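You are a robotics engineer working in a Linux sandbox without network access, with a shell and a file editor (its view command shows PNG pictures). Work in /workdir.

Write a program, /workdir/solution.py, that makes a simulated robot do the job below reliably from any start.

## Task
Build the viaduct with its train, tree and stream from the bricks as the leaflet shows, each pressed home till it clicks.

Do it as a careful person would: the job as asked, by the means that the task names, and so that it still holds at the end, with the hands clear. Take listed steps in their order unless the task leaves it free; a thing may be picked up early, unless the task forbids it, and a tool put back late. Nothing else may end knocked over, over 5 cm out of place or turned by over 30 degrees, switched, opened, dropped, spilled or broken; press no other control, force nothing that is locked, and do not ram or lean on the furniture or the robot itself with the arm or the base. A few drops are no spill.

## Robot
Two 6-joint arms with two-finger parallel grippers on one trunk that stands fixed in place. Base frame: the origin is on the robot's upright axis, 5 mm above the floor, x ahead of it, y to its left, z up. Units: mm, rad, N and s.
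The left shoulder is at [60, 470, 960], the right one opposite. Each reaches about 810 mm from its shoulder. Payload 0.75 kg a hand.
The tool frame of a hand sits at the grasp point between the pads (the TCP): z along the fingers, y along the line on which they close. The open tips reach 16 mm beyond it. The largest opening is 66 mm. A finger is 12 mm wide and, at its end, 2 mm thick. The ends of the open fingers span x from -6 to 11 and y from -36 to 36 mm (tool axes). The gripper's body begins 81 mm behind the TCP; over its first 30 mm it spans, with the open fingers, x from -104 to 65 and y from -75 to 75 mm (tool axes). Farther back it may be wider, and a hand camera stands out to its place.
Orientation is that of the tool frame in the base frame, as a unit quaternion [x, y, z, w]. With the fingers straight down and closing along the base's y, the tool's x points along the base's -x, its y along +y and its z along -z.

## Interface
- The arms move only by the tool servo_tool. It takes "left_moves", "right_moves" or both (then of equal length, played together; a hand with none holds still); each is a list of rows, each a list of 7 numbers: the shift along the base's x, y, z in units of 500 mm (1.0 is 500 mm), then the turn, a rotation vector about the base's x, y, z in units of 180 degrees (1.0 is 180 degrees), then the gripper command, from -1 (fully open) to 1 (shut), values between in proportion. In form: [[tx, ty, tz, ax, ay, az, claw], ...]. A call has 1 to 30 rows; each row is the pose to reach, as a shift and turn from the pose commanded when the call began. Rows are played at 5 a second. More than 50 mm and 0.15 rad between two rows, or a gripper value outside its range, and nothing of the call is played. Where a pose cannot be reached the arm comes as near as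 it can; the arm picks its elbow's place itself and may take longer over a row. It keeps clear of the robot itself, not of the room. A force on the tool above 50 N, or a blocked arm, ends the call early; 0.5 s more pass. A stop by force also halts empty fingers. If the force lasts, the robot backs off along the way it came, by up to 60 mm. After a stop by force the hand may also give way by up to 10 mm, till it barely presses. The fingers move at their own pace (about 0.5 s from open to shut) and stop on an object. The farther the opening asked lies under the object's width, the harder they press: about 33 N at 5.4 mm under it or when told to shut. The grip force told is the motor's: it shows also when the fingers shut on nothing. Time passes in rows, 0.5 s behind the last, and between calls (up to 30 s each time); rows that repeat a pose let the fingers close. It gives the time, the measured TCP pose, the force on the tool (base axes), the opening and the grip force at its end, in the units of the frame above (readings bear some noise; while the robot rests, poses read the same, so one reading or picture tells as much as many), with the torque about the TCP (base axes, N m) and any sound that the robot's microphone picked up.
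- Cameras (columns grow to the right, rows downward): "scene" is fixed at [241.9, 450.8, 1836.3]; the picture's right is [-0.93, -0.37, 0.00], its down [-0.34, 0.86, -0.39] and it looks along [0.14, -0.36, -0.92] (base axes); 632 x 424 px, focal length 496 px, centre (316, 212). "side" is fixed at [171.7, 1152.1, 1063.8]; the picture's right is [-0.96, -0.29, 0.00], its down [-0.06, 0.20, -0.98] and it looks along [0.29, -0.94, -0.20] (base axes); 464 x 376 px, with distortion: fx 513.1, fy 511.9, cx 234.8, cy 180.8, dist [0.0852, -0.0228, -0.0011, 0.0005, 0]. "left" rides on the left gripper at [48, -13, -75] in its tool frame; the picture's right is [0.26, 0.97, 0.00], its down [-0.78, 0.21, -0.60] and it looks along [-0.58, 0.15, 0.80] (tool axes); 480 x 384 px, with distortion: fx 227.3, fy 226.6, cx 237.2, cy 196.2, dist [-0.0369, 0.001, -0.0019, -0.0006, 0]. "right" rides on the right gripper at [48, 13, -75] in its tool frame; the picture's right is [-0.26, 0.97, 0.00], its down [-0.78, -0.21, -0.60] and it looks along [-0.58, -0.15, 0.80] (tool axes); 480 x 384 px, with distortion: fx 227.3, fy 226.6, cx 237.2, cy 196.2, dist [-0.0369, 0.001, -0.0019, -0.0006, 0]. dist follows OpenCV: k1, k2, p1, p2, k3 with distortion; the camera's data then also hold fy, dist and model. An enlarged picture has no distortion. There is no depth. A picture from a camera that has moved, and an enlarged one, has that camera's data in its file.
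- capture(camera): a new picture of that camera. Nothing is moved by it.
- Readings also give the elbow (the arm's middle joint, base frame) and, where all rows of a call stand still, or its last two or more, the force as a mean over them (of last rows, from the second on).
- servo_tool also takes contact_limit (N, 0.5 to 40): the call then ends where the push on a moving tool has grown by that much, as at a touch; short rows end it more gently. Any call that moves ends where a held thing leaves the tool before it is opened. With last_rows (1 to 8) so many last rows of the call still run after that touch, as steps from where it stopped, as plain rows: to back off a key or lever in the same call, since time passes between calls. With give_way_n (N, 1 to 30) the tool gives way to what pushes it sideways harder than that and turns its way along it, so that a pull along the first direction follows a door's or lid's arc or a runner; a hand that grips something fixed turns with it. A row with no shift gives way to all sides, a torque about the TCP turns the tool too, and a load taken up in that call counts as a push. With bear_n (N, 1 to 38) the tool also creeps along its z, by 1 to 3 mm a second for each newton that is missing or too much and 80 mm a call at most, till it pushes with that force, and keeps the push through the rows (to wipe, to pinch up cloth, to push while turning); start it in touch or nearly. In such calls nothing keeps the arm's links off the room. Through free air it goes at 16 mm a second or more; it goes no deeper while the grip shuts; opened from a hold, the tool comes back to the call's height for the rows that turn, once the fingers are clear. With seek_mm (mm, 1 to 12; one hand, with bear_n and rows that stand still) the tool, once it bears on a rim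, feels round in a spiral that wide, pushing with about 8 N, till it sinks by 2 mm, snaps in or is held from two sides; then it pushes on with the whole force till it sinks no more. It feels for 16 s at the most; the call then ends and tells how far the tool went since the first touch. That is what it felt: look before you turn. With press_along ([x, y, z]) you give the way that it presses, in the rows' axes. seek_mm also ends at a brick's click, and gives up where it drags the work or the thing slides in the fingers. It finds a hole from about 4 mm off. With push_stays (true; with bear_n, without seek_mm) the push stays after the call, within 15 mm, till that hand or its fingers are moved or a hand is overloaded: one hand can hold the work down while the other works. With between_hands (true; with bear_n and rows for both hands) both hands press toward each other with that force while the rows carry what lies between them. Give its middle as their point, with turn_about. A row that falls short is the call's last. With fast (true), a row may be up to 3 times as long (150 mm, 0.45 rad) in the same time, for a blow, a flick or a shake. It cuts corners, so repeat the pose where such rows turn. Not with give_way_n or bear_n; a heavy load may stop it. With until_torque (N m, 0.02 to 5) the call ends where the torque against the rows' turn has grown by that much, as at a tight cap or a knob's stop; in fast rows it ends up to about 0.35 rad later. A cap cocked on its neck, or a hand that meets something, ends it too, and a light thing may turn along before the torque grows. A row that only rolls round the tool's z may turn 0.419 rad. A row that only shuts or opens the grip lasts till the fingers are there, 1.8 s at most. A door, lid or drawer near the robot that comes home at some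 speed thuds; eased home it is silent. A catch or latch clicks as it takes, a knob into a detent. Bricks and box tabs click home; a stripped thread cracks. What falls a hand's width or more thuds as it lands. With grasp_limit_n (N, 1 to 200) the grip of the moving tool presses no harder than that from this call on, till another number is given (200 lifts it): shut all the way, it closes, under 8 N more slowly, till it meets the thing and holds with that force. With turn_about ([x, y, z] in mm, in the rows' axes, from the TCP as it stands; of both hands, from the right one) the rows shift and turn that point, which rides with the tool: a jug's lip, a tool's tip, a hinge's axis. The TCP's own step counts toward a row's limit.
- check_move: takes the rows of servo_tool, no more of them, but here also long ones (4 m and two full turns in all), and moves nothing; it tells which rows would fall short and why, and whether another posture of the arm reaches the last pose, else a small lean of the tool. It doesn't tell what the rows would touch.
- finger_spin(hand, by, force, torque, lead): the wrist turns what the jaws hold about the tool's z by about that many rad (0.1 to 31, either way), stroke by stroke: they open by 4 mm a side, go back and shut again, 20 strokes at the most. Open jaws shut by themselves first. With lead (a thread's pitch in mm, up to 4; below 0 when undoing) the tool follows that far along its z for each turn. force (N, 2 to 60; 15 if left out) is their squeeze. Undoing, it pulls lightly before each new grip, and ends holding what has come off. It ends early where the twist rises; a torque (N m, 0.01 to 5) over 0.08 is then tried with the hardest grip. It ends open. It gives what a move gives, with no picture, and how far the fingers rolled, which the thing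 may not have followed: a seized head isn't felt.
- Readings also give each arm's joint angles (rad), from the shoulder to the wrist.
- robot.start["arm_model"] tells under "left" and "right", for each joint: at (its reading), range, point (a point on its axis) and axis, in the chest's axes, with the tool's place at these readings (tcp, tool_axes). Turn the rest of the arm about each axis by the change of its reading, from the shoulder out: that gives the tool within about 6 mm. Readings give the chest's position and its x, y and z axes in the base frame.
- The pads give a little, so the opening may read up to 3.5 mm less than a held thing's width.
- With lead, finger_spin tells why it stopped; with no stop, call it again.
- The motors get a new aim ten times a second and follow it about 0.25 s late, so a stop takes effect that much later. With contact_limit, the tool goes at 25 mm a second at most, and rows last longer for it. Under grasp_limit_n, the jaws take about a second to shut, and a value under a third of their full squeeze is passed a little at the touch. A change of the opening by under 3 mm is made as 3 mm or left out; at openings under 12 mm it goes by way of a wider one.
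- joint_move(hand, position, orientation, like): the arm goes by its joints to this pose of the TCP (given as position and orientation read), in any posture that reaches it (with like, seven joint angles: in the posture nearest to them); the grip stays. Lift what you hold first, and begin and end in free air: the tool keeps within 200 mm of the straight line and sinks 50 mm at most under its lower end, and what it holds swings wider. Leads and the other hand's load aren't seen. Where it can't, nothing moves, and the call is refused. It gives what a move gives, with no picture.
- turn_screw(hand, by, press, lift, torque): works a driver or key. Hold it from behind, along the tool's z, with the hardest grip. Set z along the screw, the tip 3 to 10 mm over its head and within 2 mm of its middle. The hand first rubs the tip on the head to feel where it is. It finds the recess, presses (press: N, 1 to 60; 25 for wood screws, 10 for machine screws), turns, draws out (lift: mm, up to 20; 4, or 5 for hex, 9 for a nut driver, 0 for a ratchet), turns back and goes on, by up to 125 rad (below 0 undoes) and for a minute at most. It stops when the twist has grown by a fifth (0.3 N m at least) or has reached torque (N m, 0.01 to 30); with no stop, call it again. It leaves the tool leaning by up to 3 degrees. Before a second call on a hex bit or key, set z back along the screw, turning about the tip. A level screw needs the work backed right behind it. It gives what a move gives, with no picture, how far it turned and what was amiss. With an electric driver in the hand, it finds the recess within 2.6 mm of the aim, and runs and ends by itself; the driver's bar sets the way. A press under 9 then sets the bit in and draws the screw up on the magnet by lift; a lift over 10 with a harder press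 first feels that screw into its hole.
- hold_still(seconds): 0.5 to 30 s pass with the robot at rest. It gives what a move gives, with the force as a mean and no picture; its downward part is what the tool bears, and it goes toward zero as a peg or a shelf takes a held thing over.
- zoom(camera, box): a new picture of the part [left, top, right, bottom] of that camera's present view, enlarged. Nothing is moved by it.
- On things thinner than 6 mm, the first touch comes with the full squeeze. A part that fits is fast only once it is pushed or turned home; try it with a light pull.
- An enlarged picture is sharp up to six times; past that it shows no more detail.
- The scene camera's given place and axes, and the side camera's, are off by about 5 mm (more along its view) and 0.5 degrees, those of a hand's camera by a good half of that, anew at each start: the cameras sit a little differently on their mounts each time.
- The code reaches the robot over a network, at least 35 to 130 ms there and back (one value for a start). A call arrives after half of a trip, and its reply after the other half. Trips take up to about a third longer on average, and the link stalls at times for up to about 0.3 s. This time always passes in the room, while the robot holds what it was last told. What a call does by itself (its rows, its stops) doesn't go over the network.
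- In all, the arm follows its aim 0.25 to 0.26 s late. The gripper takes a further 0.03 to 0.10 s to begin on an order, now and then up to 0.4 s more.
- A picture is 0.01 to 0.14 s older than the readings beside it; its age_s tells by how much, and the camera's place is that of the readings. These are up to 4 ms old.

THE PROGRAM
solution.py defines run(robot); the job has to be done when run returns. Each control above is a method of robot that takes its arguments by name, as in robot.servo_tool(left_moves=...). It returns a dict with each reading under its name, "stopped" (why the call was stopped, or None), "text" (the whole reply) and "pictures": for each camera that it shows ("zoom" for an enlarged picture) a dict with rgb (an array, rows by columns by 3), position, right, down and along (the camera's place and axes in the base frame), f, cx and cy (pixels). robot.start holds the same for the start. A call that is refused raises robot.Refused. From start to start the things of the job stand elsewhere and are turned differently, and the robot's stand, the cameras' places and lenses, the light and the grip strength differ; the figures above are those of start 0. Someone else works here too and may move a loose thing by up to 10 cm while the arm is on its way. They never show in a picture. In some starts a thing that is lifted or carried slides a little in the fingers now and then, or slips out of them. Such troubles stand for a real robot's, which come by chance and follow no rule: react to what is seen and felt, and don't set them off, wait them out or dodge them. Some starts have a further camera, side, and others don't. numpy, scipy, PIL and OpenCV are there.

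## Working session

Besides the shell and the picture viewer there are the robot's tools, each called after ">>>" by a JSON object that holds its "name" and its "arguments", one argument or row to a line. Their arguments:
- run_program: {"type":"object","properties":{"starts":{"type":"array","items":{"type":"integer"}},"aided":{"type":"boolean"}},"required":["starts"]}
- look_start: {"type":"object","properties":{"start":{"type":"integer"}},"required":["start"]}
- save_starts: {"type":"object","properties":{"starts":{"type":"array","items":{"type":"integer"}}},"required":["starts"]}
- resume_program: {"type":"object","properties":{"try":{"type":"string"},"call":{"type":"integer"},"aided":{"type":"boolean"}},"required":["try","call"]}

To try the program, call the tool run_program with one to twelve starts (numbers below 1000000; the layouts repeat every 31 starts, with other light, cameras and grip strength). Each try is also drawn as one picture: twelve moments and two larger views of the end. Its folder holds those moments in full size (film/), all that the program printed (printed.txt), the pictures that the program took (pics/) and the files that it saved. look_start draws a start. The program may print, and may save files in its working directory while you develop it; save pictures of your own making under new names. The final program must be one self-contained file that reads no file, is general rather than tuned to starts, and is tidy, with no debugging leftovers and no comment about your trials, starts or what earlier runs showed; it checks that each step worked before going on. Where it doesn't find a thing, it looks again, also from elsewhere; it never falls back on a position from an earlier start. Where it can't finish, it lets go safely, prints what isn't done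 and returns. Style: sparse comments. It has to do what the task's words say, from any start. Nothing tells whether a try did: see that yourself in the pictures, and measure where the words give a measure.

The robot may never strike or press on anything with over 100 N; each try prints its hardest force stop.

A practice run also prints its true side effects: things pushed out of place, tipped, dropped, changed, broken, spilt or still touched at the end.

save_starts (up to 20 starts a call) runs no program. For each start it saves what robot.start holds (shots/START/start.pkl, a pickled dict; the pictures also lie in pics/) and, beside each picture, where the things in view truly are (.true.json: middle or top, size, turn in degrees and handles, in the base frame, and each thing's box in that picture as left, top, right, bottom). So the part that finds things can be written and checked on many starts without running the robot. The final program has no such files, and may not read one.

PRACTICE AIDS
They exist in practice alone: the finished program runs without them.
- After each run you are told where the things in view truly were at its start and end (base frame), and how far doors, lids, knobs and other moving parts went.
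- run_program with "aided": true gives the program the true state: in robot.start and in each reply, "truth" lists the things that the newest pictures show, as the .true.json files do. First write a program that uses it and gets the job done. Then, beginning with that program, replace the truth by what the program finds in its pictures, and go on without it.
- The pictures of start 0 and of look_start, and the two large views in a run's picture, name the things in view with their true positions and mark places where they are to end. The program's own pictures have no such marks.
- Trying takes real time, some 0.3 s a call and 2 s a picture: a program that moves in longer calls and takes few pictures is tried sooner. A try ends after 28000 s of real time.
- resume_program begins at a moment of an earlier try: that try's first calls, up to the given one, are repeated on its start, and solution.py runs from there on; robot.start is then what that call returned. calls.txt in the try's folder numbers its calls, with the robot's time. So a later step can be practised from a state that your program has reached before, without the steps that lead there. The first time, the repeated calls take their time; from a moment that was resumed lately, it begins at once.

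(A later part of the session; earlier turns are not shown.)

```bash
cd /workdir && cat src/g_build.py
```

```text
# ---------------------------------------------------------------- building

class Builder:
    def __init__(self, robot):
        self.robot, self.site = robot, Site(TABLE_GUESS)
        self.hands = [Hand(robot, side) for side in ("left", "right")]
        self.placer, self.confirmed = None, False

    def prepare(self):
        site = self.site
        for hand in self.hands:
            hand.take_command()
            hand.swing(hand.angles(hand.berth))
            hand.parked = True
        site.survey(self.robot)
        for hand in reversed(self.hands):
            self.find_bearings(hand)
        self.search()
        site.base.T = min((site.base.T @ flat(0, 0, 0, turn) for turn in (0, np.pi)), key=self.effort)

    def look_at(self, hand, spot, turn=0.0, height=170):
        self.call_up(hand)
        x, y = outward = spot - hand.arm.shoulder[:2]
        at = hand.arm.shoulder[:2] + outward * min(norm(outward) - 40, 540) / norm(outward)
        self.travel(hand, grip(np.arctan2(-y, -x) + turn, 0, (*at, self.site.table + height)), OPEN)

    def find_bearings(self, hand):
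        """Lets a hand's camera find the fingers, and its own place over the pieces."""
        places = sorted((piece.T[:2, 3] for piece in self.site.loose), key=lambda at: norm(at - hand.arm.shoulder[:2]))
        for turn, height, share in ((0, 170, 0.94), (0.7, 140, 0.94), (-0.7, 140, 0.9), (0, 110, 0.85), (0.3, 150, 0.6)):
            self.look_at(hand, np.mean(places[:4], 0), turn, height)
            views = [hand.picture(box) for box in (FINGER_VIEW, WHOLE_VIEW, CLOSE_VIEW)]
            with suppress(Trouble):
                hand.mount = locate_fingers(views[0], hand.mount, hand.opening, share)
                return sight_all(hand, views, self.site)
        raise Trouble(f"the {hand.side} camera does not find its bearings")

    def search(self):
        """Looks with the hands' cameras for the pieces whose studs the scene camera has not found."""
        site = self.site
        for piece in site.fallen():
            self.look_over(piece.T[:2, 3])
        for third in np.array_split(site.spots[site.spots[:, 1].argsort(), :2], 3):
            for part in np.array_split(third[third[:, 0].argsort()], 2):
                if site.missing():
                    self.look_over(part.mean(0))

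    def look_over(self, spot):
        hand, z = min(self.hands, key=lambda each: norm(spot - each.arm.shoulder[:2])), self.site.table + BRICK
        self.look_at(hand, spot)
        overview = hand.picture(WHOLE_VIEW)
        views = [hand.picture(box) for box in tiles(overview, z)]
        self.site.find_upright(overview, views, *gather_rings(views, z))

    def effort(self, T):
        """How hard the model is to build on the base plate taken this way round."""
        site, total = copy(self.site), 0
        site.base = Piece(site.base.name, T)
        site.model, site.loose = [site.base], []
        for entry in site.to_do:
            target = site.target(*entry)
            way = cheapest(Planner(site, self.hands, target, target).ways_to_place())
            total += way.cost ** 2 if way else 1000
            site.model.append(target)
        return total

    def build(self):
        for _ in range(len(STEPS) + 12):
            name = self.site.to_do[0][0]
            self.persist(self.bring, f"setting the {name} in place")
            self.persist(self.press_home, f"pressing the {name} home")
            if not self.site.to_do:
                return
        raise Trouble("too many pieces would not go home")

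    def persist(self, action, what):
        troubled = False
        for _ in range(16):
            try:
                if troubled:
                    self.recover()
                if action():
                    return
                troubled = False
            except Trouble as trouble:
                print(f"While {what}: {trouble}. Looking again.")
                troubled = True
        raise Trouble(f"{what} failed")

    def bring(self):
        """Brings the next piece one move nearer to its place; tells whether it is there."""
        move = next(filter(None, next_moves(self.site, self.hands)), None)
        if not move:
            raise Trouble("none is seen within reach")
        try:
            return self.approach(move) and self.perform(move)
        except Trouble:
            if move.hand.held:
                move.piece.T = shift(z=STUD * (move.purpose == "place")) @ move.end
            else:
                move.piece.lost = True
            self.site.setbacks.append(move.piece.T @ move.grasp)
            raise

    def perform(self, move):
        touch = move.piece.T @ move.grasp
        if move.purpose in ("drag", "shove"):
            self.drag(move)
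        else:
            self.lift(move)
            if move.purpose == "place":
                self.place(move)
            else:
                self.set_down(move.hand, move.end)
        if move.piece is self.site.base or is_rough(move):
            self.site.setbacks.append(touch)
            self.recover()
        return move.purpose == "place"

    def recover(self):
        self.clear_hands()
        self.site.survey(self.robot)
        self.confirmed = True
        self.search()

    def clear_hands(self):
        for hand in self.hands:
            if not hand.parked:
                hand.slide(shift(z=HOVER) @ hand.tip())
                hand.take_command()
                if hand.held and hand.opening > 4:
                    self.set_down(hand, hand.refuge)
                hand.held = None
                self.park(hand)

    def park(self, hand):
        if not hand.parked:
            self.travel(hand, hand.berth, OPEN)
            hand.parked = True

    def call_up(self, hand):
        for other in self.hands:
            if other is not hand:
                self.park(other)

    def travel(self, hand, goal, opening):
        """Goes by the lowest free way to the goal, or to the lowest free place above it."""
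        relief, points = self.site.relief(without=[hand.held]), hand_points(max(opening, hand.opening))
        if hand.held:
            points = np.r_[points, carry(hand.hold, piece_points(hand.held))]
        raised = np.array([shift(z=z) for z in range(0, 300, 5)]) @ goal
        start, goal = hand.tip(), raised[(relief.gap(raised, points, True) > 0).argmax()]
        for level in np.arange(min(start[2, 3], goal[2, 3]), 1100, 15):
            up, over = (shift(z=max(0, level - T[2, 3])) @ T for T in (start, goal))
            way = np.linspace(hand.angles(up), hand.angles(over), 40)
            if relief.gap(np.array([hand.tip(q) for q in way]), points, True).min() > 6:
                break
        hand.asked = opening
        stops = hand.line(start, up) + [way[-1]] + hand.line(over, goal)
        hand.swing(*stops)

    def approach(self, move):
        """Brings the fingers just above a piece by the hand's camera; tells whether the move still suits it."""
        hand, piece = move.hand, move.piece
        self.call_up(hand)
        body = self.site.model if piece is self.site.base else [piece]
        others = [other for other in self.site.model + self.site.loose if other not in body]
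        self.travel(hand, shift(z=HOVER) @ piece.T @ move.grasp, PICK_OPENING)
        if is_rough(move):
            return True
        last_in_view = shift(z=34 / max(-move.grasp[2, 0], 0.2)) @ piece.T @ move.grasp
        if hand.tip()[2, 3] > last_in_view[2, 3]:
            hand.slide(last_in_view)
        for _ in range(3):
            before = piece.T
            sight(hand, hand.picture(CLOSE_VIEW), body, others, leap=int(piece is not self.site.base))
            if any(other.distance(carry(piece.T, np.array([0, 0, piece.height / 2]))) < -STUD for other in others):
                raise Trouble("the studs seen belong to another piece")
            above = shift(z=piece.top + 8 - move.grasp[2, 3]) @ piece.T @ move.grasp
            if norm((piece.T - before)[:3, 3]) > 6 or hand.arm.room(hand.angles(piece.T @ move.grasp)) < 0.02:
                return False
            if norm((hand.tip() - above)[:2, 3]) < 6:
                break
            hand.slide(above)
        return True

    def lift(self, move):
        hand, piece = move.hand, move.piece
        hand.reach(piece.T @ move.grasp, 2.5 if piece.height == BRICK else 1.2)
        hand.open_to(0)
        if not (4 if isinstance(piece, Fallen) else 27) < hand.opening < 34:
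            hand.open_to(PICK_OPENING)
            raise Trouble("the fingers did not get hold of it")
        x, _, z, _, lean, _ = untwist(inv(hand.tip()) @ piece.T @ move.grasp)
        hand.held, hand.hold = piece, twist((x, 0, z, 0, lean, 0)) @ inv(move.grasp)
        hand.holds, hand.refuge = [hand.hold], piece.T if move.purpose == "place" else move.end
        hand.slide(shift(z=HOVER) @ hand.tip())

    def set_down(self, hand, T):
        self.travel(hand, shift(z=10) @ T @ inv(hand.hold), 0)
        hand.slide(shift(z=-0.5) @ T @ inv(hand.hold))
        self.let_go(hand, T, PICK_OPENING)

    def cramped(self, tip):
        """Whether fingers at this pose have the base plate's studs close beside them, where they would wedge."""
        return self.site.base.distance(tip[:3, 3]) < 6 and tip[2, 3] > self.site.table + PLATE

    def let_go(self, hand, T, opening):
        hand.held.T, hand.held, place = T, None, hand.tip()
        if self.cramped(place):
            hand.open_to(hand.opening + 3.2)
            hand.slide(shift(z=9) @ place)
        hand.open_to(opening)
        hand.slide(shift(z=HOVER) @ place)

    def drag(self, move):
        hand, piece = move.hand, move.piece
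        start, end, force = piece.T @ move.grasp, move.end @ move.grasp, 4 if move.purpose == "drag" else 0
        hand.open_to(0)
        hand.reach(shift(z=9) @ start, 3)
        path = [shift(z=z) @ start for z in (5, 2.5, 1, 0)] + list(np.linspace(start, end, 12))
        hand.follow(hand.q, [hand.angles(T) + min(k, force) * hand.give() for k, T in enumerate(path)])
        piece.T = hand.tip() @ inv(move.grasp)
        piece.T = flat(*piece.T[:2, 3], self.site.table, yaw_of(move.end))
        self.site.move_model(self.site.base.T)
        hand.slide(shift(z=HOVER) @ hand.tip())

    def sight_model(self, hand, view, body, others, leap=0):
        """The model's pose in the camera. Its studs all look alike, so a large shift calls for a new survey."""
        before, confirmed, self.confirmed = self.site.base.T, self.confirmed, False
        M, spot = sight(hand, view, body, others, 0 if confirmed else leap), hand.tip()[:3, 3]
        if norm(carry(self.site.base.T @ inv(before), spot) - spot) > 5.3 and not confirmed:
            raise Trouble("the model has moved")
        return M

    def offset(self, hand, seat, leap=0):
        """The pose of the held piece relative to its place in the model, from one picture."""
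        if hand.opening < 20:
            raise Trouble("it slipped out of the fingers")
        view = hand.picture(CLOSE_VIEW)
        hold, quality = measure_hold(hand, view)
        if quality < POOR_FIT:
            raise Trouble("it lies askew in the fingers")
        hand.note_hold(hold)
        hand.held.T = hand.tip() @ hold
        return inv(hand.mount @ self.sight_model(hand, view, self.site.model, self.site.loose, leap) @ seat) @ hold

    def place(self, move):
        site, hand, piece = self.site, move.hand, move.piece
        seat, target = inv(site.base.T) @ move.end, Piece(piece.name, move.end)
        aside = site.free_side(target)

        def aim(height, away):
            return site.base.T @ seat @ shift(*aside * away, height) @ inv(hand.hold)

        self.travel(hand, aim(25, 6), 0)
        height = self.offset(hand, seat, leap=1)[2, 3]
        while height > 30:
            hand.slide(aim(height - 15, 6))
            height = min(self.offset(hand, seat)[2, 3], height - 15)
        hand.slide(aim(10, 5))
        self.offset(hand, seat)
        hand.clicks, joints = 0, site.joints(Piece(piece.name, site.base.T @ seat))
        try:
            self.peck(hand, seat, aim, joints)
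        except Trouble:
            # A piece that may have sunk onto its studs is left there, or it would take the model up with it.
            wide, _, height = misses(inv(site.base.T @ seat) @ hand.tip() @ hand.hold, joints)
            if hand.clicks < 1 and (height > STUD + 1 or wide > 2.5 and height > STUD - 1) or hand.opening < 20:
                raise
        site.add(piece, site.base.T @ seat)
        self.placer = hand
        self.let_go(hand, piece.T, RELEASE_OPENING)

    def peck(self, hand, seat, aim, joints):
        """Dabs the held piece on its studs until it sinks onto them, and presses it down."""
        def pressed_in():
            for force in (min(12 + 1.7 * len(joints), 24), 30):
                hand.press(force)
                proud = 0 if hand.clicks > 0 else misses(self.offset(hand, seat), joints)[1]
                if not 2.4 < proud < STUD - 0.4:
                    break
            return proud < 3

        goal, unloaded, start = (7.5, 2), hand.force[2], self.site.base.T @ seat
        for count in range(40):
            hand.dab(aim(*goal))
            load = max(hand.force[2] - unloaded - 1, 0)
            wide, highest, height = misses(self.offset(hand, seat), joints)
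            if height > 15 or load > (12 if height > 8 else 25):
                raise Trouble("something is in the way")
            resting = height < STUD + 0.7 or height < STUD + 2 and load > 3
            if highest < STUD - 0.25 and wide < 2 or resting and wide < 0.45 + 0.02 * count:
                if self.cramped(aim(STUD, 0)) or pressed_in():
                    return
            elif wide > 9 or norm((self.site.base.T @ seat - start)[:3, 3]) > 20:
                break
            else:
                hand.correct(aim(goal[0] + resting * load / 2, goal[1]))
                if wide < 3 or count > 1:
                    goal = 2.1, 0.2
        raise Trouble("it does not find its studs")

    def seating(self, hand, piece, trust):
        """The pose of the newest piece of the model relative to its place, and how well that fits the picture."""
        view, rest = hand.picture(CLOSE_VIEW), self.site.model[:-1]
        M = self.sight_model(hand, view, rest, self.site.loose + [piece]) @ piece.seat
        piece.T = self.site.base.T @ piece.seat
        changes = [shift(*change) for change in grid((-4, 0, 4), (-4, 0, 4), [STUD])]
        found, quality = search_piece(view, M, piece, spread(0.3, 0.3, 2, 0.03, 0.03, 0.01), changes, rest, trust)
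        return inv(M) @ found, quality

    def press_home(self):
        """Presses on the newest piece with the fingertips until it clicks; one that is off its studs is set anew."""
        site, hand, piece = self.site, self.placer, self.site.model[-1]
        if not hand:
            return True
        if hand.parked:
            self.call_up(hand)
            self.travel(hand, shift(z=HOVER) @ piece.T @ inv(hand.hold), RELEASE_OPENING)
        joints = site.joints(piece)
        x = joints[:, 0]
        ends = [x.mean()] * 2 if np.ptp(x) < 20 else [x.min() + 8, x.max() - 8]
        for at, force in zip([x.mean()] + ends * 3, (18, 24, 24, 30, 30, None)):
            offset, quality = self.seating(hand, piece, trust=0.2 if force else 0.03)
            wide, highest, _ = misses(offset, joints)
            astray = quality < FAIR_FIT or wide > 2.2 and highest > 2.5
            if hand.clicks > 0 and highest < 3 or astray or not force:
                break
            spot = np.array([min(at, piece.studs[:, 0].max() + 5), 0, piece.height + 1])
            self.poke(hand, pose((piece.T @ inv(hand.hold))[:3, :3], carry(piece.T @ offset, spot)), force)
        self.placer = None
        if hand.clicks < 1 and (astray or highest > 2.5):
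            site.take_back(flat(*(piece.T @ offset)[:2, 3], piece.T[2, 3] + STUD, yaw_of(piece.T @ offset)))
            if quality < FAIR_FIT:
                raise Trouble("it has come off its studs")
        return True

    def poke(self, hand, touch, force):
        hand.asked = 0
        hand.reach(shift(z=10) @ touch, 3)
        hand.follow(hand.q, [hand.angles(shift(z=z) @ touch) for z in (5, 2, 0)])
        hand.press(force)
        hand.slide(shift(z=24) @ touch)
        hand.open_to(RELEASE_OPENING)


def is_rough(move):
    """Whether a move is made by the scene camera alone, with an outcome that has to be looked at."""
    return move.purpose == "shove" or isinstance(move.piece, Fallen)


def misses(offset, joints):
    """How far a piece with this offset from its place is beside its studs, and above them at most and on average."""
    moved = carry(offset, joints) - joints
    return norm(moved[:, :2]).max(), moved[:, 2].max(), moved[:, 2].mean()


def run(robot):
    builder = Builder(robot)
    try:
        builder.prepare()
        builder.build()
    except Trouble as trouble:
        print(f"Not finished: {trouble}. Still to add: {', '.join(entry[0] for entry in builder.site.to_do)}.")
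    for _ in range(3):
        with suppress(Trouble):
            builder.clear_hands()
```

```bash
cd /workdir && cat src/a_base.py src/c_arm.py
```

```text
"""Builds the brick viaduct of the leaflet with two arms, guided by the studs that the cameras see.

Lengths are in mm. A piece's frame lies at the middle of its underside, x along its length.
A hand's tip frame has the tool's axes and lies between the ends of the fingers.
"""
from collections import Counter, namedtuple
from contextlib import suppress
from copy import copy

import cv2
import numpy as np
from numpy.linalg import inv
from scipy.optimize import linear_sum_assignment
from scipy.sparse.csgraph import connected_components
from scipy.spatial import cKDTree
from scipy.spatial.transform import Rotation

PITCH, BRICK, PLATE, STUD = 16.0, 19.2, 6.4, 4.0
STUD_RADII = (4.7, 3.1)

Kind = namedtuple("Kind", "columns rows height colour shape")
KINDS = {
    "base plate": Kind(14, 6, PLATE, (90, 160, 80), "box"),
    "beige brick": Kind(2, 2, BRICK, (235, 220, 175), "box"),
    "grey brick": Kind(2, 2, BRICK, (170, 170, 175), "box"),
    "arch": Kind(6, 2, BRICK, (235, 220, 175), "arch"),
    "deck plate": Kind(4, 2, PLATE, (90, 90, 95), "box"),
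    "yellow brick": Kind(3, 2, BRICK, (240, 175, 30), "box"),
    "black brick": Kind(4, 2, BRICK, (50, 45, 45), "box"),
    "red brick": Kind(2, 2, BRICK, (215, 40, 35), "box"),
    "red slope": Kind(2, 2, BRICK, (215, 40, 35), "slope"),
    "white plate": Kind(3, 2, PLATE, (245, 250, 255), "box"),
    "blue plate": Kind(3, 2, PLATE, (70, 100, 195), "box"),
    "brown round brick": Kind(2, 2, BRICK, (115, 75, 50), "round"),
    "lime round brick": Kind(2, 2, BRICK, (195, 225, 90), "round"),
}

# The leaflet's steps. Each piece: its middle in studs from the base plate's front left corner,
# the height of its underside above the plate, and its quarter turns.
DECK = 3 * BRICK + PLATE
LEAFLET = [
    [("beige brick", column, 4, 0, 0) for column in (1, 7, 13)],
    [("grey brick", column, 4, BRICK, 0) for column in (1, 7, 13)],
    [("arch", column, 4, 2 * BRICK, 0) for column in (4, 10)],
    [("deck plate", column, 4, 3 * BRICK, 0) for column in (3, 7, 11)],
    [("yellow brick", 3.5, 4, DECK, 0), ("black brick", 8, 4, DECK, 0)],
    [("red brick", 7, 4, DECK + BRICK, 0), ("red slope", 9, 4, DECK + BRICK, 0)],
    [("white plate", 6.5, 4, DECK + 2 * BRICK, 0)],
    [("blue plate", 4, 1.5, 0, 1), ("brown round brick", 10, 1, 0, 0)],
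    [("lime round brick", 10, 1, BRICK, 0)],
]
STEPS = [entry for step in LEAFLET for entry in step]

WORKSPACE = np.array([[200.0, -560.0], [780.0, 740.0]])
TABLE_GUESS = 740.0
TRUNK_FRONT, TRUNK_TOP = 192.0, 852.0
LEAFLET_GAP, LEAFLET_SLOPE, LEAFLET_HEIGHT = 20.0, 3.0, 330.0

OPEN, PICK_OPENING, RELEASE_OPENING = 66.0, 46.0, 40.0
HOVER = 38.0
WHOLE_VIEW, CLOSE_VIEW, FINGER_VIEW = [0, 0, 480, 384], [80, 0, 400, 256], [100, 60, 380, 284]
GOOD_FIT, FAIR_FIT, POOR_FIT = 0.75, 0.58, 0.4
RELAY_COST = 6.0
BRINK, SHARED = 7.0, 100.0
TIP_IN_TOOL = (3.0, 0.0, 16.0)
STIFFNESS = 230e3
JOINTS = [0, 1, 3, 4, 5, 6]
DEG = np.pi / 180


class Trouble(Exception):
    """A step did not work out."""


# ---------------------------------------------------------------- geometry

def rot(vector):
    return cv2.Rodrigues(np.asarray(vector, float))[0]


def rotvec(R):
    return Rotation.from_matrix(R).as_rotvec()


def pose(R, p=(0, 0, 0)):
    T = np.eye(4)
    T[:3, :3], T[:3, 3] = R, p
    return T


def shift(x=0.0, y=0.0, z=0.0):
    return pose(np.eye(3), (x, y, z))


def flat(x, y, z, yaw):
    return pose(rot((0, 0, yaw)), (x, y, z))


def twist(six):
    return pose(rot(six[3:]), six[:3])


def untwist(T):
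    return np.r_[T[:3, 3], rotvec(T[:3, :3])]


def carry(T, points):
    return points @ T[:3, :3].T + T[:3, 3]


def yaw_of(T):
    return np.arctan2(T[1, 0], T[0, 0])


def norm(vectors):
    return np.linalg.norm(vectors, axis=-1)


def grid(*axes):
    return np.stack(np.meshgrid(*axes, indexing="ij"), -1).reshape(-1, len(axes)).astype(float)


def toward(eye, points, z):
    """Where the lines of sight through the points are at height z."""
    return eye + (points - eye) * (z - eye[2]) / (points[..., 2:] - eye[2])


def along(a, b, spacing=2.0, margin=1.5):
    """Points on the segment a-b, and its direction at each."""
    a, b = np.array(a, float), np.array(b, float)
    length = norm(b - a)
    steps = np.linspace(margin, length - margin, max(2, int(length / spacing)))
    direction = np.tile((b - a) / length, (len(steps), 1))
    return a + steps[:, None] * direction, direction


class Piece:
    def __init__(self, name, T):
        self.name, self.T, self.kind, self.seat = name, T, KINDS[name], np.eye(4)
        columns, rows, self.height = self.kind[:3]
        self.lost = False
        self.half = np.array([columns, rows]) * PITCH / 2 - 0.2
        self.top, self.colour = self.height + STUD, np.log(np.array(self.kind.colour) + 15.0)
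        self.studs = grid((np.arange(columns) - (columns - 1) / 2) * PITCH,
                          (np.arange(rows) - (rows - 1) / 2) * PITCH, [self.top])
        self.turns = (0, 1, 2, 3) if columns == rows else (0, 2)
        if self.kind.shape == "slope":
            self.studs, self.turns = self.studs[:2], (0,)

    def profile(self):
        a, h = self.half[0], self.height
        front = [(a, h / 4), (0, h)] if self.kind.shape == "slope" else [(a, h)]
        return np.array([(-a, 0), (a, 0), *front, (-a, h)])

    def solids(self):
        """Sets of points whose hulls make up the body and the studs."""
        (a, b), h = self.half, self.height
        circle = np.array([(np.cos(angle), np.sin(angle), z) for angle in np.arange(0, 360, 20) * DEG for z in (0, 1)])
        profiles = [self.profile()]
        if self.kind.shape == "arch":
            leg = np.array([(a, 0), (a - PITCH, 0), (a - 2 * PITCH, h), (a, h)])
            profiles = [leg, leg * (-1, 1), grid((-a, a), (0.7 * h, h))]
        body = [np.array([(x, y, z) for x, z in profile for y in (-b, b)]) for profile in profiles]
        if self.kind.shape == "round":
            body = [circle * (a, b, h)]
        return body + [stud + circle * (STUD_RADII[0], STUD_RADII[0], -STUD) for stud in self.studs]

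    def edges(self, eye):
        """Points and directions of the body's edges that face an eye (in the piece's frame)."""
        (a, b), h = self.half, self.height
        if self.kind.shape == "round":
            angle = np.arange(0, 360, 6) * DEG
            angle = angle[np.abs(np.sin(2 * angle)) < 0.7]
            out = np.c_[np.cos(angle), np.sin(angle), 0 * angle]
            ahead, facing = out[:, [1, 0, 2]] * (-1, 1, 0), out @ eye > a + 2
            near = h * (eye[2] > 0)
            return np.r_[out * a + (0, 0, near), out[facing] * a + (0, 0, h - near)], np.r_[ahead, ahead[facing]]
        corners = self.profile()
        ahead = np.roll(corners, -1, 0) - corners
        facing = ((eye[[0, 2]] - corners) * ahead[:, ::-1] * (1, -1)).sum(1) > 0
        lines = []
        for i, ((x, z), (dx, dz)) in enumerate(zip(corners, ahead)):
            if facing[i] or facing[i - 1]:
                lines.append(along((x, -b, z), (x, b, z)))
            for y in (-b, b):
                side_seen = eye[1] * np.sign(y) > b + 8 and (i or self.kind.shape != "arch")
                if facing[i] or side_seen:
                    lines.append(along((x, y, z), (x + dx, y, z + dz)))
        return tuple(np.vstack(part) for part in zip(*lines))

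    def hides(self, eye, points, margin=1.0):
        """Which of the points the piece hides from the eye."""
        to_own = inv(self.T)
        return blocked(carry(to_own, eye), carry(to_own, points),
                       np.r_[-self.half - margin, 0.5], np.r_[self.half + margin, self.height + 1])

    def distance(self, points):
        local = carry(inv(self.T), points)
        outside = np.abs(local - (0, 0, self.top / 2)) - np.r_[self.half, self.top / 2]
        return norm(np.maximum(outside, 0)) + np.minimum(outside.max(-1), 0)


class Fallen(Piece):
    """A piece that is turned over by a rotation vector, taken as the upright box that it fills."""

    def __init__(self, name, T, turn):
        super().__init__(name, T)
        self.itself, points = Piece(name, None), np.vstack(self.solids()) @ rot(turn).T
        low, size = points.min(0), np.ptp(points, axis=0)
        self.inner = pose(rot(turn), -low - size * (0.5, 0.5, 0))
        self.half, self.height, self.top = size[:2] / 2, size[2], size[2]


def blocked(eye, points, low, high):
    """Whether the lines from the eye to the points pass through a box."""
    ray = points - eye + 1e-9
    a, b = (low - eye) / ray, (high - eye) / ray
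    enter, leave = np.minimum(a, b).max(-1), np.maximum(a, b).min(-1)
    return (enter < leave) & (enter < 1) & (leave > 0)


# ---------------------------------------------------------------- arms

class Arm:
    """The kinematics of one arm, as its motors read."""

    def __init__(self, model, chest):
        self.at = np.array(model["at"])[JOINTS]
        self.limits = np.array(model["range"])[JOINTS]
        self.points = carry(chest, np.array(model["point"])[JOINTS])
        axes = np.array(model["axis"])[JOINTS] @ chest[:3, :3].T
        self.axes = axes / norm(axes)[:, None]
        self.home = chest @ pose(Rotation.from_matrix(np.transpose(model["tool_axes"])).as_matrix(), model["tcp"])
        self.shoulder, elbow, wrist = self.points[[1, 2, 4]]
        self.links = norm(np.array([elbow - self.shoulder, wrist - elbow, self.home[:3, 3] - wrist]))
        self.signs = np.sign([self.axes[0, 2], 1, 1, self.axes[3] @ (wrist - elbow), 1,
                              self.axes[5] @ self.home[:3, 2]])
        self.zero = np.zeros(6)
        self.zero = self.at - self.angles(self.home)

    def frames(self, q):
        T, frames = np.eye(4), []
        for axis, point, turn in zip(self.axes, self.points, q - self.at):
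            R = rot(axis * turn)
            T = T @ pose(R, point - R @ point)
            frames.append(T)
        return frames

    def tool(self, q):
        return self.frames(q)[-1] @ self.home

    def jacobian(self, q, point):
        frames = self.frames(q)
        axes = np.array([T[:3, :3] @ axis for T, axis in zip(frames, self.axes)])
        points = np.array([carry(T, p) for T, p in zip(frames, self.points)])
        return np.r_[np.cross(axes, point - points).T, axes.T]

    def angles(self, T):
        """Joint angles, elbow up, for tool poses (any leading shape)."""
        upper, fore, hand = self.links
        x, y, z = np.moveaxis(T[..., :3, 3] - hand * T[..., :3, 2] - self.shoulder, -1, 0)
        swing, far = np.arctan2(y, x), np.sqrt(x * x + y * y + z * z)
        bend = np.arccos(np.clip((far ** 2 - upper ** 2 - fore ** 2) / (2 * upper * fore), -1, np.cos(0.27)))
        lean = np.arctan2(np.hypot(x, y), z) - np.arctan2(fore * np.sin(bend), upper + fore * np.cos(bend))
        c, s, cf, sf = (f(a)[..., None] for a in (swing, lean + bend) for f in (np.cos, np.sin))
        outward, across = c * T[..., 0, :3] + s * T[..., 1, :3], c * T[..., 1, :3] - s * T[..., 0, :3]
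        under, ahead = cf * outward - sf * T[..., 2, :3], sf * outward + cf * T[..., 2, :3]
        wrist = (np.arctan2(across[..., 2], under[..., 2]), np.arccos(np.clip(ahead[..., 2], -1, 1)),
                 np.arctan2(ahead[..., 1], -ahead[..., 0]))
        return np.stack((swing, lean, bend) + wrist, -1) * self.signs + self.zero

    def room(self, q):
        """The angle left to the nearest joint limit, straight elbow or straight wrist."""
        to_limits = np.minimum(q - self.limits[:, 0], self.limits[:, 1] - q).min(-1)
        return np.minimum(to_limits, np.minimum((q[..., 2] - self.zero[2] - 0.3) / 2.5, q[..., 4] - 0.2))


class Hand:
    """Moves one hand, and learns from its camera where the fingers truly are."""

    # Unknown errors: offsets and gains of the joints, the arm's seat, the tool, and a rest that changes with posture.
    SIGMAS = np.r_[0.015, 0.015, 0.02, 0.04, 0.04, 0.04, [0.005] * 6,
                   9, 9, 15, 0.01, 0.01, 0.01, 1, 1, 1, 0.005, 0.005, 0.005, 1, 1, 1, 0.004, 0.004, 0.004]

    def __init__(self, robot, side):
        self.robot, self.side, self.clicks = robot, side, 0
        start = robot.start
        self.arm = Arm(start["arm_model"][side], pose(np.eye(3), start["chest position"]))
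        self.errors, self.doubt = np.zeros(len(self.SIGMAS)), spread(*self.SIGMAS)
        self.read(start)
        self.lens = View(start["pictures"][side])
        self.mount = inv(self.tip()) @ self.lens.T
        self.lens.clear = cv2.rectangle(0 * self.lens.clear, CLOSE_VIEW[:2], CLOSE_VIEW[2:], 1, cv2.FILLED)
        mask_fingers(self.lens, self.mount, 2 * PITCH)
        self.command, self.asked, self.last_look = self.q, OPEN, self.q
        self.friction = np.c_[[0.0015, 0.012, 0.007, 0.004, 0.004, 0.002], np.full(6, 0.01), np.zeros(6)]
        self.friction_doubt = np.tile(spread(0.003, 0.012, 0.003), (6, 1, 1))
        self.sense, self.trim = np.zeros(6), np.zeros(6)
        outward = np.sign(self.arm.shoulder[1])
        self.berth = grip(outward * np.pi / 2, 0, (50, outward * 250, 1010))
        self.held = self.hold = self.holds = self.refuge = None
        self.parked = False

    def read(self, reply):
        self.reply = reply
        q = np.array(reply[self.side + "_joint angles"])[JOINTS]
        p = self.arm.tool(q)[:3, 3]
        J = self.arm.jacobian(q, p)[:3]
        self.q = q + J.T @ np.linalg.solve(J @ J.T + 100 ** 2 * np.eye(3), reply[self.side + "_position"] - p)
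        self.opening = reply[self.side + "_gripper_width"]
        self.force = np.array(reply[self.side + "_contact_force"])
        self.listen(reply)

    def listen(self, reply):
        heard = str(reply.get("heard"))
        self.clicks += heard.count("click") - heard.count("pop")

    def flaws(self, errors):
        offsets, gains, seat, tool, rest = errors.reshape(5, 6)
        seat = shift(*self.arm.shoulder) @ twist(seat) @ shift(*-self.arm.shoulder)
        return offsets - gains * self.arm.at, 1 + gains, seat, shift(*TIP_IN_TOOL) @ twist(tool + rest)

    def tip(self, q=None, errors=None):
        offsets, gains, seat, fingers = self.flaws(self.errors if errors is None else errors)
        return seat @ self.arm.tool(offsets + gains * (self.q if q is None else q)) @ fingers

    def angles(self, tips):
        offsets, gains, seat, fingers = self.flaws(self.errors)
        return (self.arm.angles(inv(seat) @ tips @ inv(fingers)) - offsets) / gains

    def send(self, commands):
        """Plays joint commands as rows."""
        rows, start = [], self.arm.tool(self.command)
        commands = np.clip(commands, *(self.arm.limits + (0.004, -0.004)).T)
        for q in commands:
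            T = self.arm.tool(q)
            turn = rotvec(T[:3, :3] @ start[:3, :3].T)
            rows.append(np.r_[(T - start)[:3, 3] / 500, turn / np.pi, 1 - 2 * self.asked / OPEN].tolist())
        try:
            self.read(self.robot.servo_tool(**{self.side + "_moves": rows}))
        except self.robot.Refused as refusal:
            raise Trouble(str(refusal)) from refusal
        self.command, self.parked = commands[-1], False
        if self.reply["stopped"]:
            self.command = self.q
            raise Trouble(self.reply["stopped"])
        if "out of reach" in self.reply["text"]:
            raise Trouble("the arm fell short")

    def take_command(self):
        """Sets the commanded pose outright, since rows only tell changes to it."""
        q = self.angles(shift(z=15) @ self.tip())
        T = self.arm.tool(q)
        try:
            self.read(self.robot.joint_move(hand=self.side, position=T[:3, 3].tolist(),
                                            orientation=Rotation.from_matrix(T[:3, :3]).as_quat().tolist(),
                                            like=np.insert(q, 2, 0).tolist()))
            self.command = q
        except self.robot.Refused:
            pass

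    def loads(self, q):
        """What holds each joint back: friction against its last motion, weight, and a steady rest."""
        return np.c_[self.sense, self.arm.jacobian(q, self.arm.tool(q)[:3, 3])[2] / 400, np.ones(6)]

    def follow(self, before, path):
        """Leads each joint along the path by as much as it is held back."""
        commands = []
        for q in path:
            self.sense = np.clip(self.sense + (q - before) / 0.002, -1, 1)
            commands.append(q + self.trim + (self.loads(q) * self.friction).sum(1))
            before = q
        commands = self.divided([self.command] + commands)
        for k in range(0, len(commands), 30):
            self.send(commands[k:k + 30])

    def divided(self, stops, stride=49, turn=0.148):
        path = []
        for start, end in zip(stops, stops[1:]):
            poses = [self.arm.tool(start + (end - start) * t) for t in np.linspace(0, 1, 5)]
            steps = np.array([untwist(inv(a) @ b) for a, b in zip(poses, poses[1:])])
            count = int(4 * max(norm(steps[:, :3]).max() / stride, norm(steps[:, 3:]).max() / turn)) + 1
            path += [start + (end - start) * (k + 1) / count for k in range(count)]
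        return path

    def swing(self, *stops):
        """Goes through joint postures in free air, eases into the last and notes the lag left there."""
        path = [self.q] + self.divided((self.q,) + stops, 42, 0.135)
        last = path[-1] - path[-2]
        self.trim = np.zeros(6)
        self.follow(self.q, path[1:-1] + [path[-1] - part * last for part in (0.35, 0.08, 0)])
        loads = self.loads(self.q)
        surprise = self.command - self.q - (loads * self.friction).sum(1)
        pull = np.einsum("jab,jb->ja", self.friction_doubt, loads)
        gain = pull / ((pull * loads).sum(1, keepdims=True) + 0.004 ** 2)
        self.friction += gain * np.clip(surprise, -0.03, 0.03)[:, None]
        self.friction_doubt += spread(0.0001, 0.0005, 0.0002) - gain[:, :, None] * pull[:, None]

    def line(self, start, end):
        """Joint postures on the straight way from one tip pose to another."""
        count = int(np.ceil(norm((end - start)[:3, 3]) / 40))
        return [self.angles(shift(*(start - end)[:3, 3] * k / count) @ end) for k in range(count)][::-1]

    def slide(self, end):
        self.swing(*self.line(self.tip(), end))

    def nearest(self, tip):
        """Joint angles for a pose close by, with the wrist making up for a small lag of the first joint."""
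        step = self.angles(tip) - self.angles(self.tip())
        lag = step[0] if abs(step[0]) < 0.005 else 0
        J = self.arm.jacobian(self.q, carry(tip, np.array([0, 0, 6]))) * np.c_[[1, 1, 1, 10, 10, 60]]
        return self.q + step + lag * np.r_[-1, np.linalg.pinv(J[:, 1:]) @ J[:, 0]]

    def dab(self, tip):
        """Lifts the hand clear and lets it down to a pose: sticky joints cannot make a small step."""
        straight_up = shift(z=max((tip - self.tip())[2, 3] + 10, 4)) @ self.tip()
        self.follow(self.q, [self.nearest(T) for T in [straight_up] + [shift(z=z) @ tip for z in (10.5, 6, 2.5, 0)]])

    def correct(self, tip):
        self.trim = np.clip(self.trim + 0.5 * (self.nearest(tip) - self.q), -0.025, 0.025)

    def reach(self, tip, leeway):
        self.slide(tip)
        for _ in range(6):
            miss = (self.tip() - tip)[:3, 3]
            if abs(miss[2]) < leeway and norm(miss[:2]) < 2.5:
                break
            self.correct(tip)
            self.dab(tip)

    def give(self):
        """The lead of the joints that presses the tip straight down with one newton."""
        return -self.arm.jacobian(self.q, (self.arm.tool(self.q) @ shift(*TIP_IN_TOOL))[:3, 3])[2] / STIFFNESS

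    def press(self, force):
        """Presses down, then eases off until the hand bears only its own weight."""
        self.sense = np.zeros(6)
        slack, push = self.q + (self.loads(self.q) * self.friction).sum(1), force * self.give()
        self.send(self.divided([self.command + push * part for part in (0, 0.4, 0.8, 1, 1, 0.3)] + [slack]))

    def open_to(self, opening):
        self.asked = opening
        self.send([self.command])

    def note_hold(self, hold):
        """Keeps a steady value of the hold: a piece may slide and pitch in the pads, but springs back sideways."""
        self.holds.append(hold)
        changes = np.array([untwist(each @ inv(self.holds[0])) for each in self.holds[1:]])
        steady = np.where((1, 0, 1, 0, 1, self.held.kind.shape == "round"),
                          np.median(changes[-3:], 0), np.median(changes[:3], 0))
        self.hold = twist(steady) @ self.holds[0]

    def picture(self, box):
        reply = self.robot.zoom(camera=self.side, box=box)
        self.listen(reply)
        view = View(reply["pictures"]["zoom"])
        view.T = self.camera()
        mask_fingers(view, self.mount, self.opening)
        return view

    def camera(self, errors=None):
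        return self.tip(errors=errors) @ self.mount

    def expect(self, T):
        """The pose in the camera of a frame T, and how it changes with the arm's errors."""
        fade = np.exp(-norm((self.q - self.last_look) * (1, 1, 1, 0.5, 0.5, 0.2)) / 2)
        keep = np.r_[np.ones(24), np.full(6, fade)]
        self.errors, self.last_look = self.errors * keep, self.q
        self.doubt = self.doubt * np.outer(keep, keep) + spread(*self.SIGMAS) * (1 - keep ** 2)
        M = inv(self.camera()) @ T
        nudges = np.diag(self.SIGMAS) * 0.01
        H = np.array([untwist(inv(M) @ inv(self.camera(self.errors + d)) @ T) for d in nudges]).T
        return M, H / np.diag(nudges)

    def learn(self, H, prior, six, covariance):
        gain = self.doubt @ H.T @ inv(prior)
        self.errors = self.errors + gain @ six
        self.doubt = self.doubt - gain @ (prior - covariance) @ gain.T


def grip(heading, lean, at=(0, 0, 0)):
    """The tip's pose with the camera toward the heading and the wrist leaning that way."""
    return pose(rot((0, 0, heading)) @ rot((0, lean, 0)) @ np.diag([1.0, -1, -1]), at)
```

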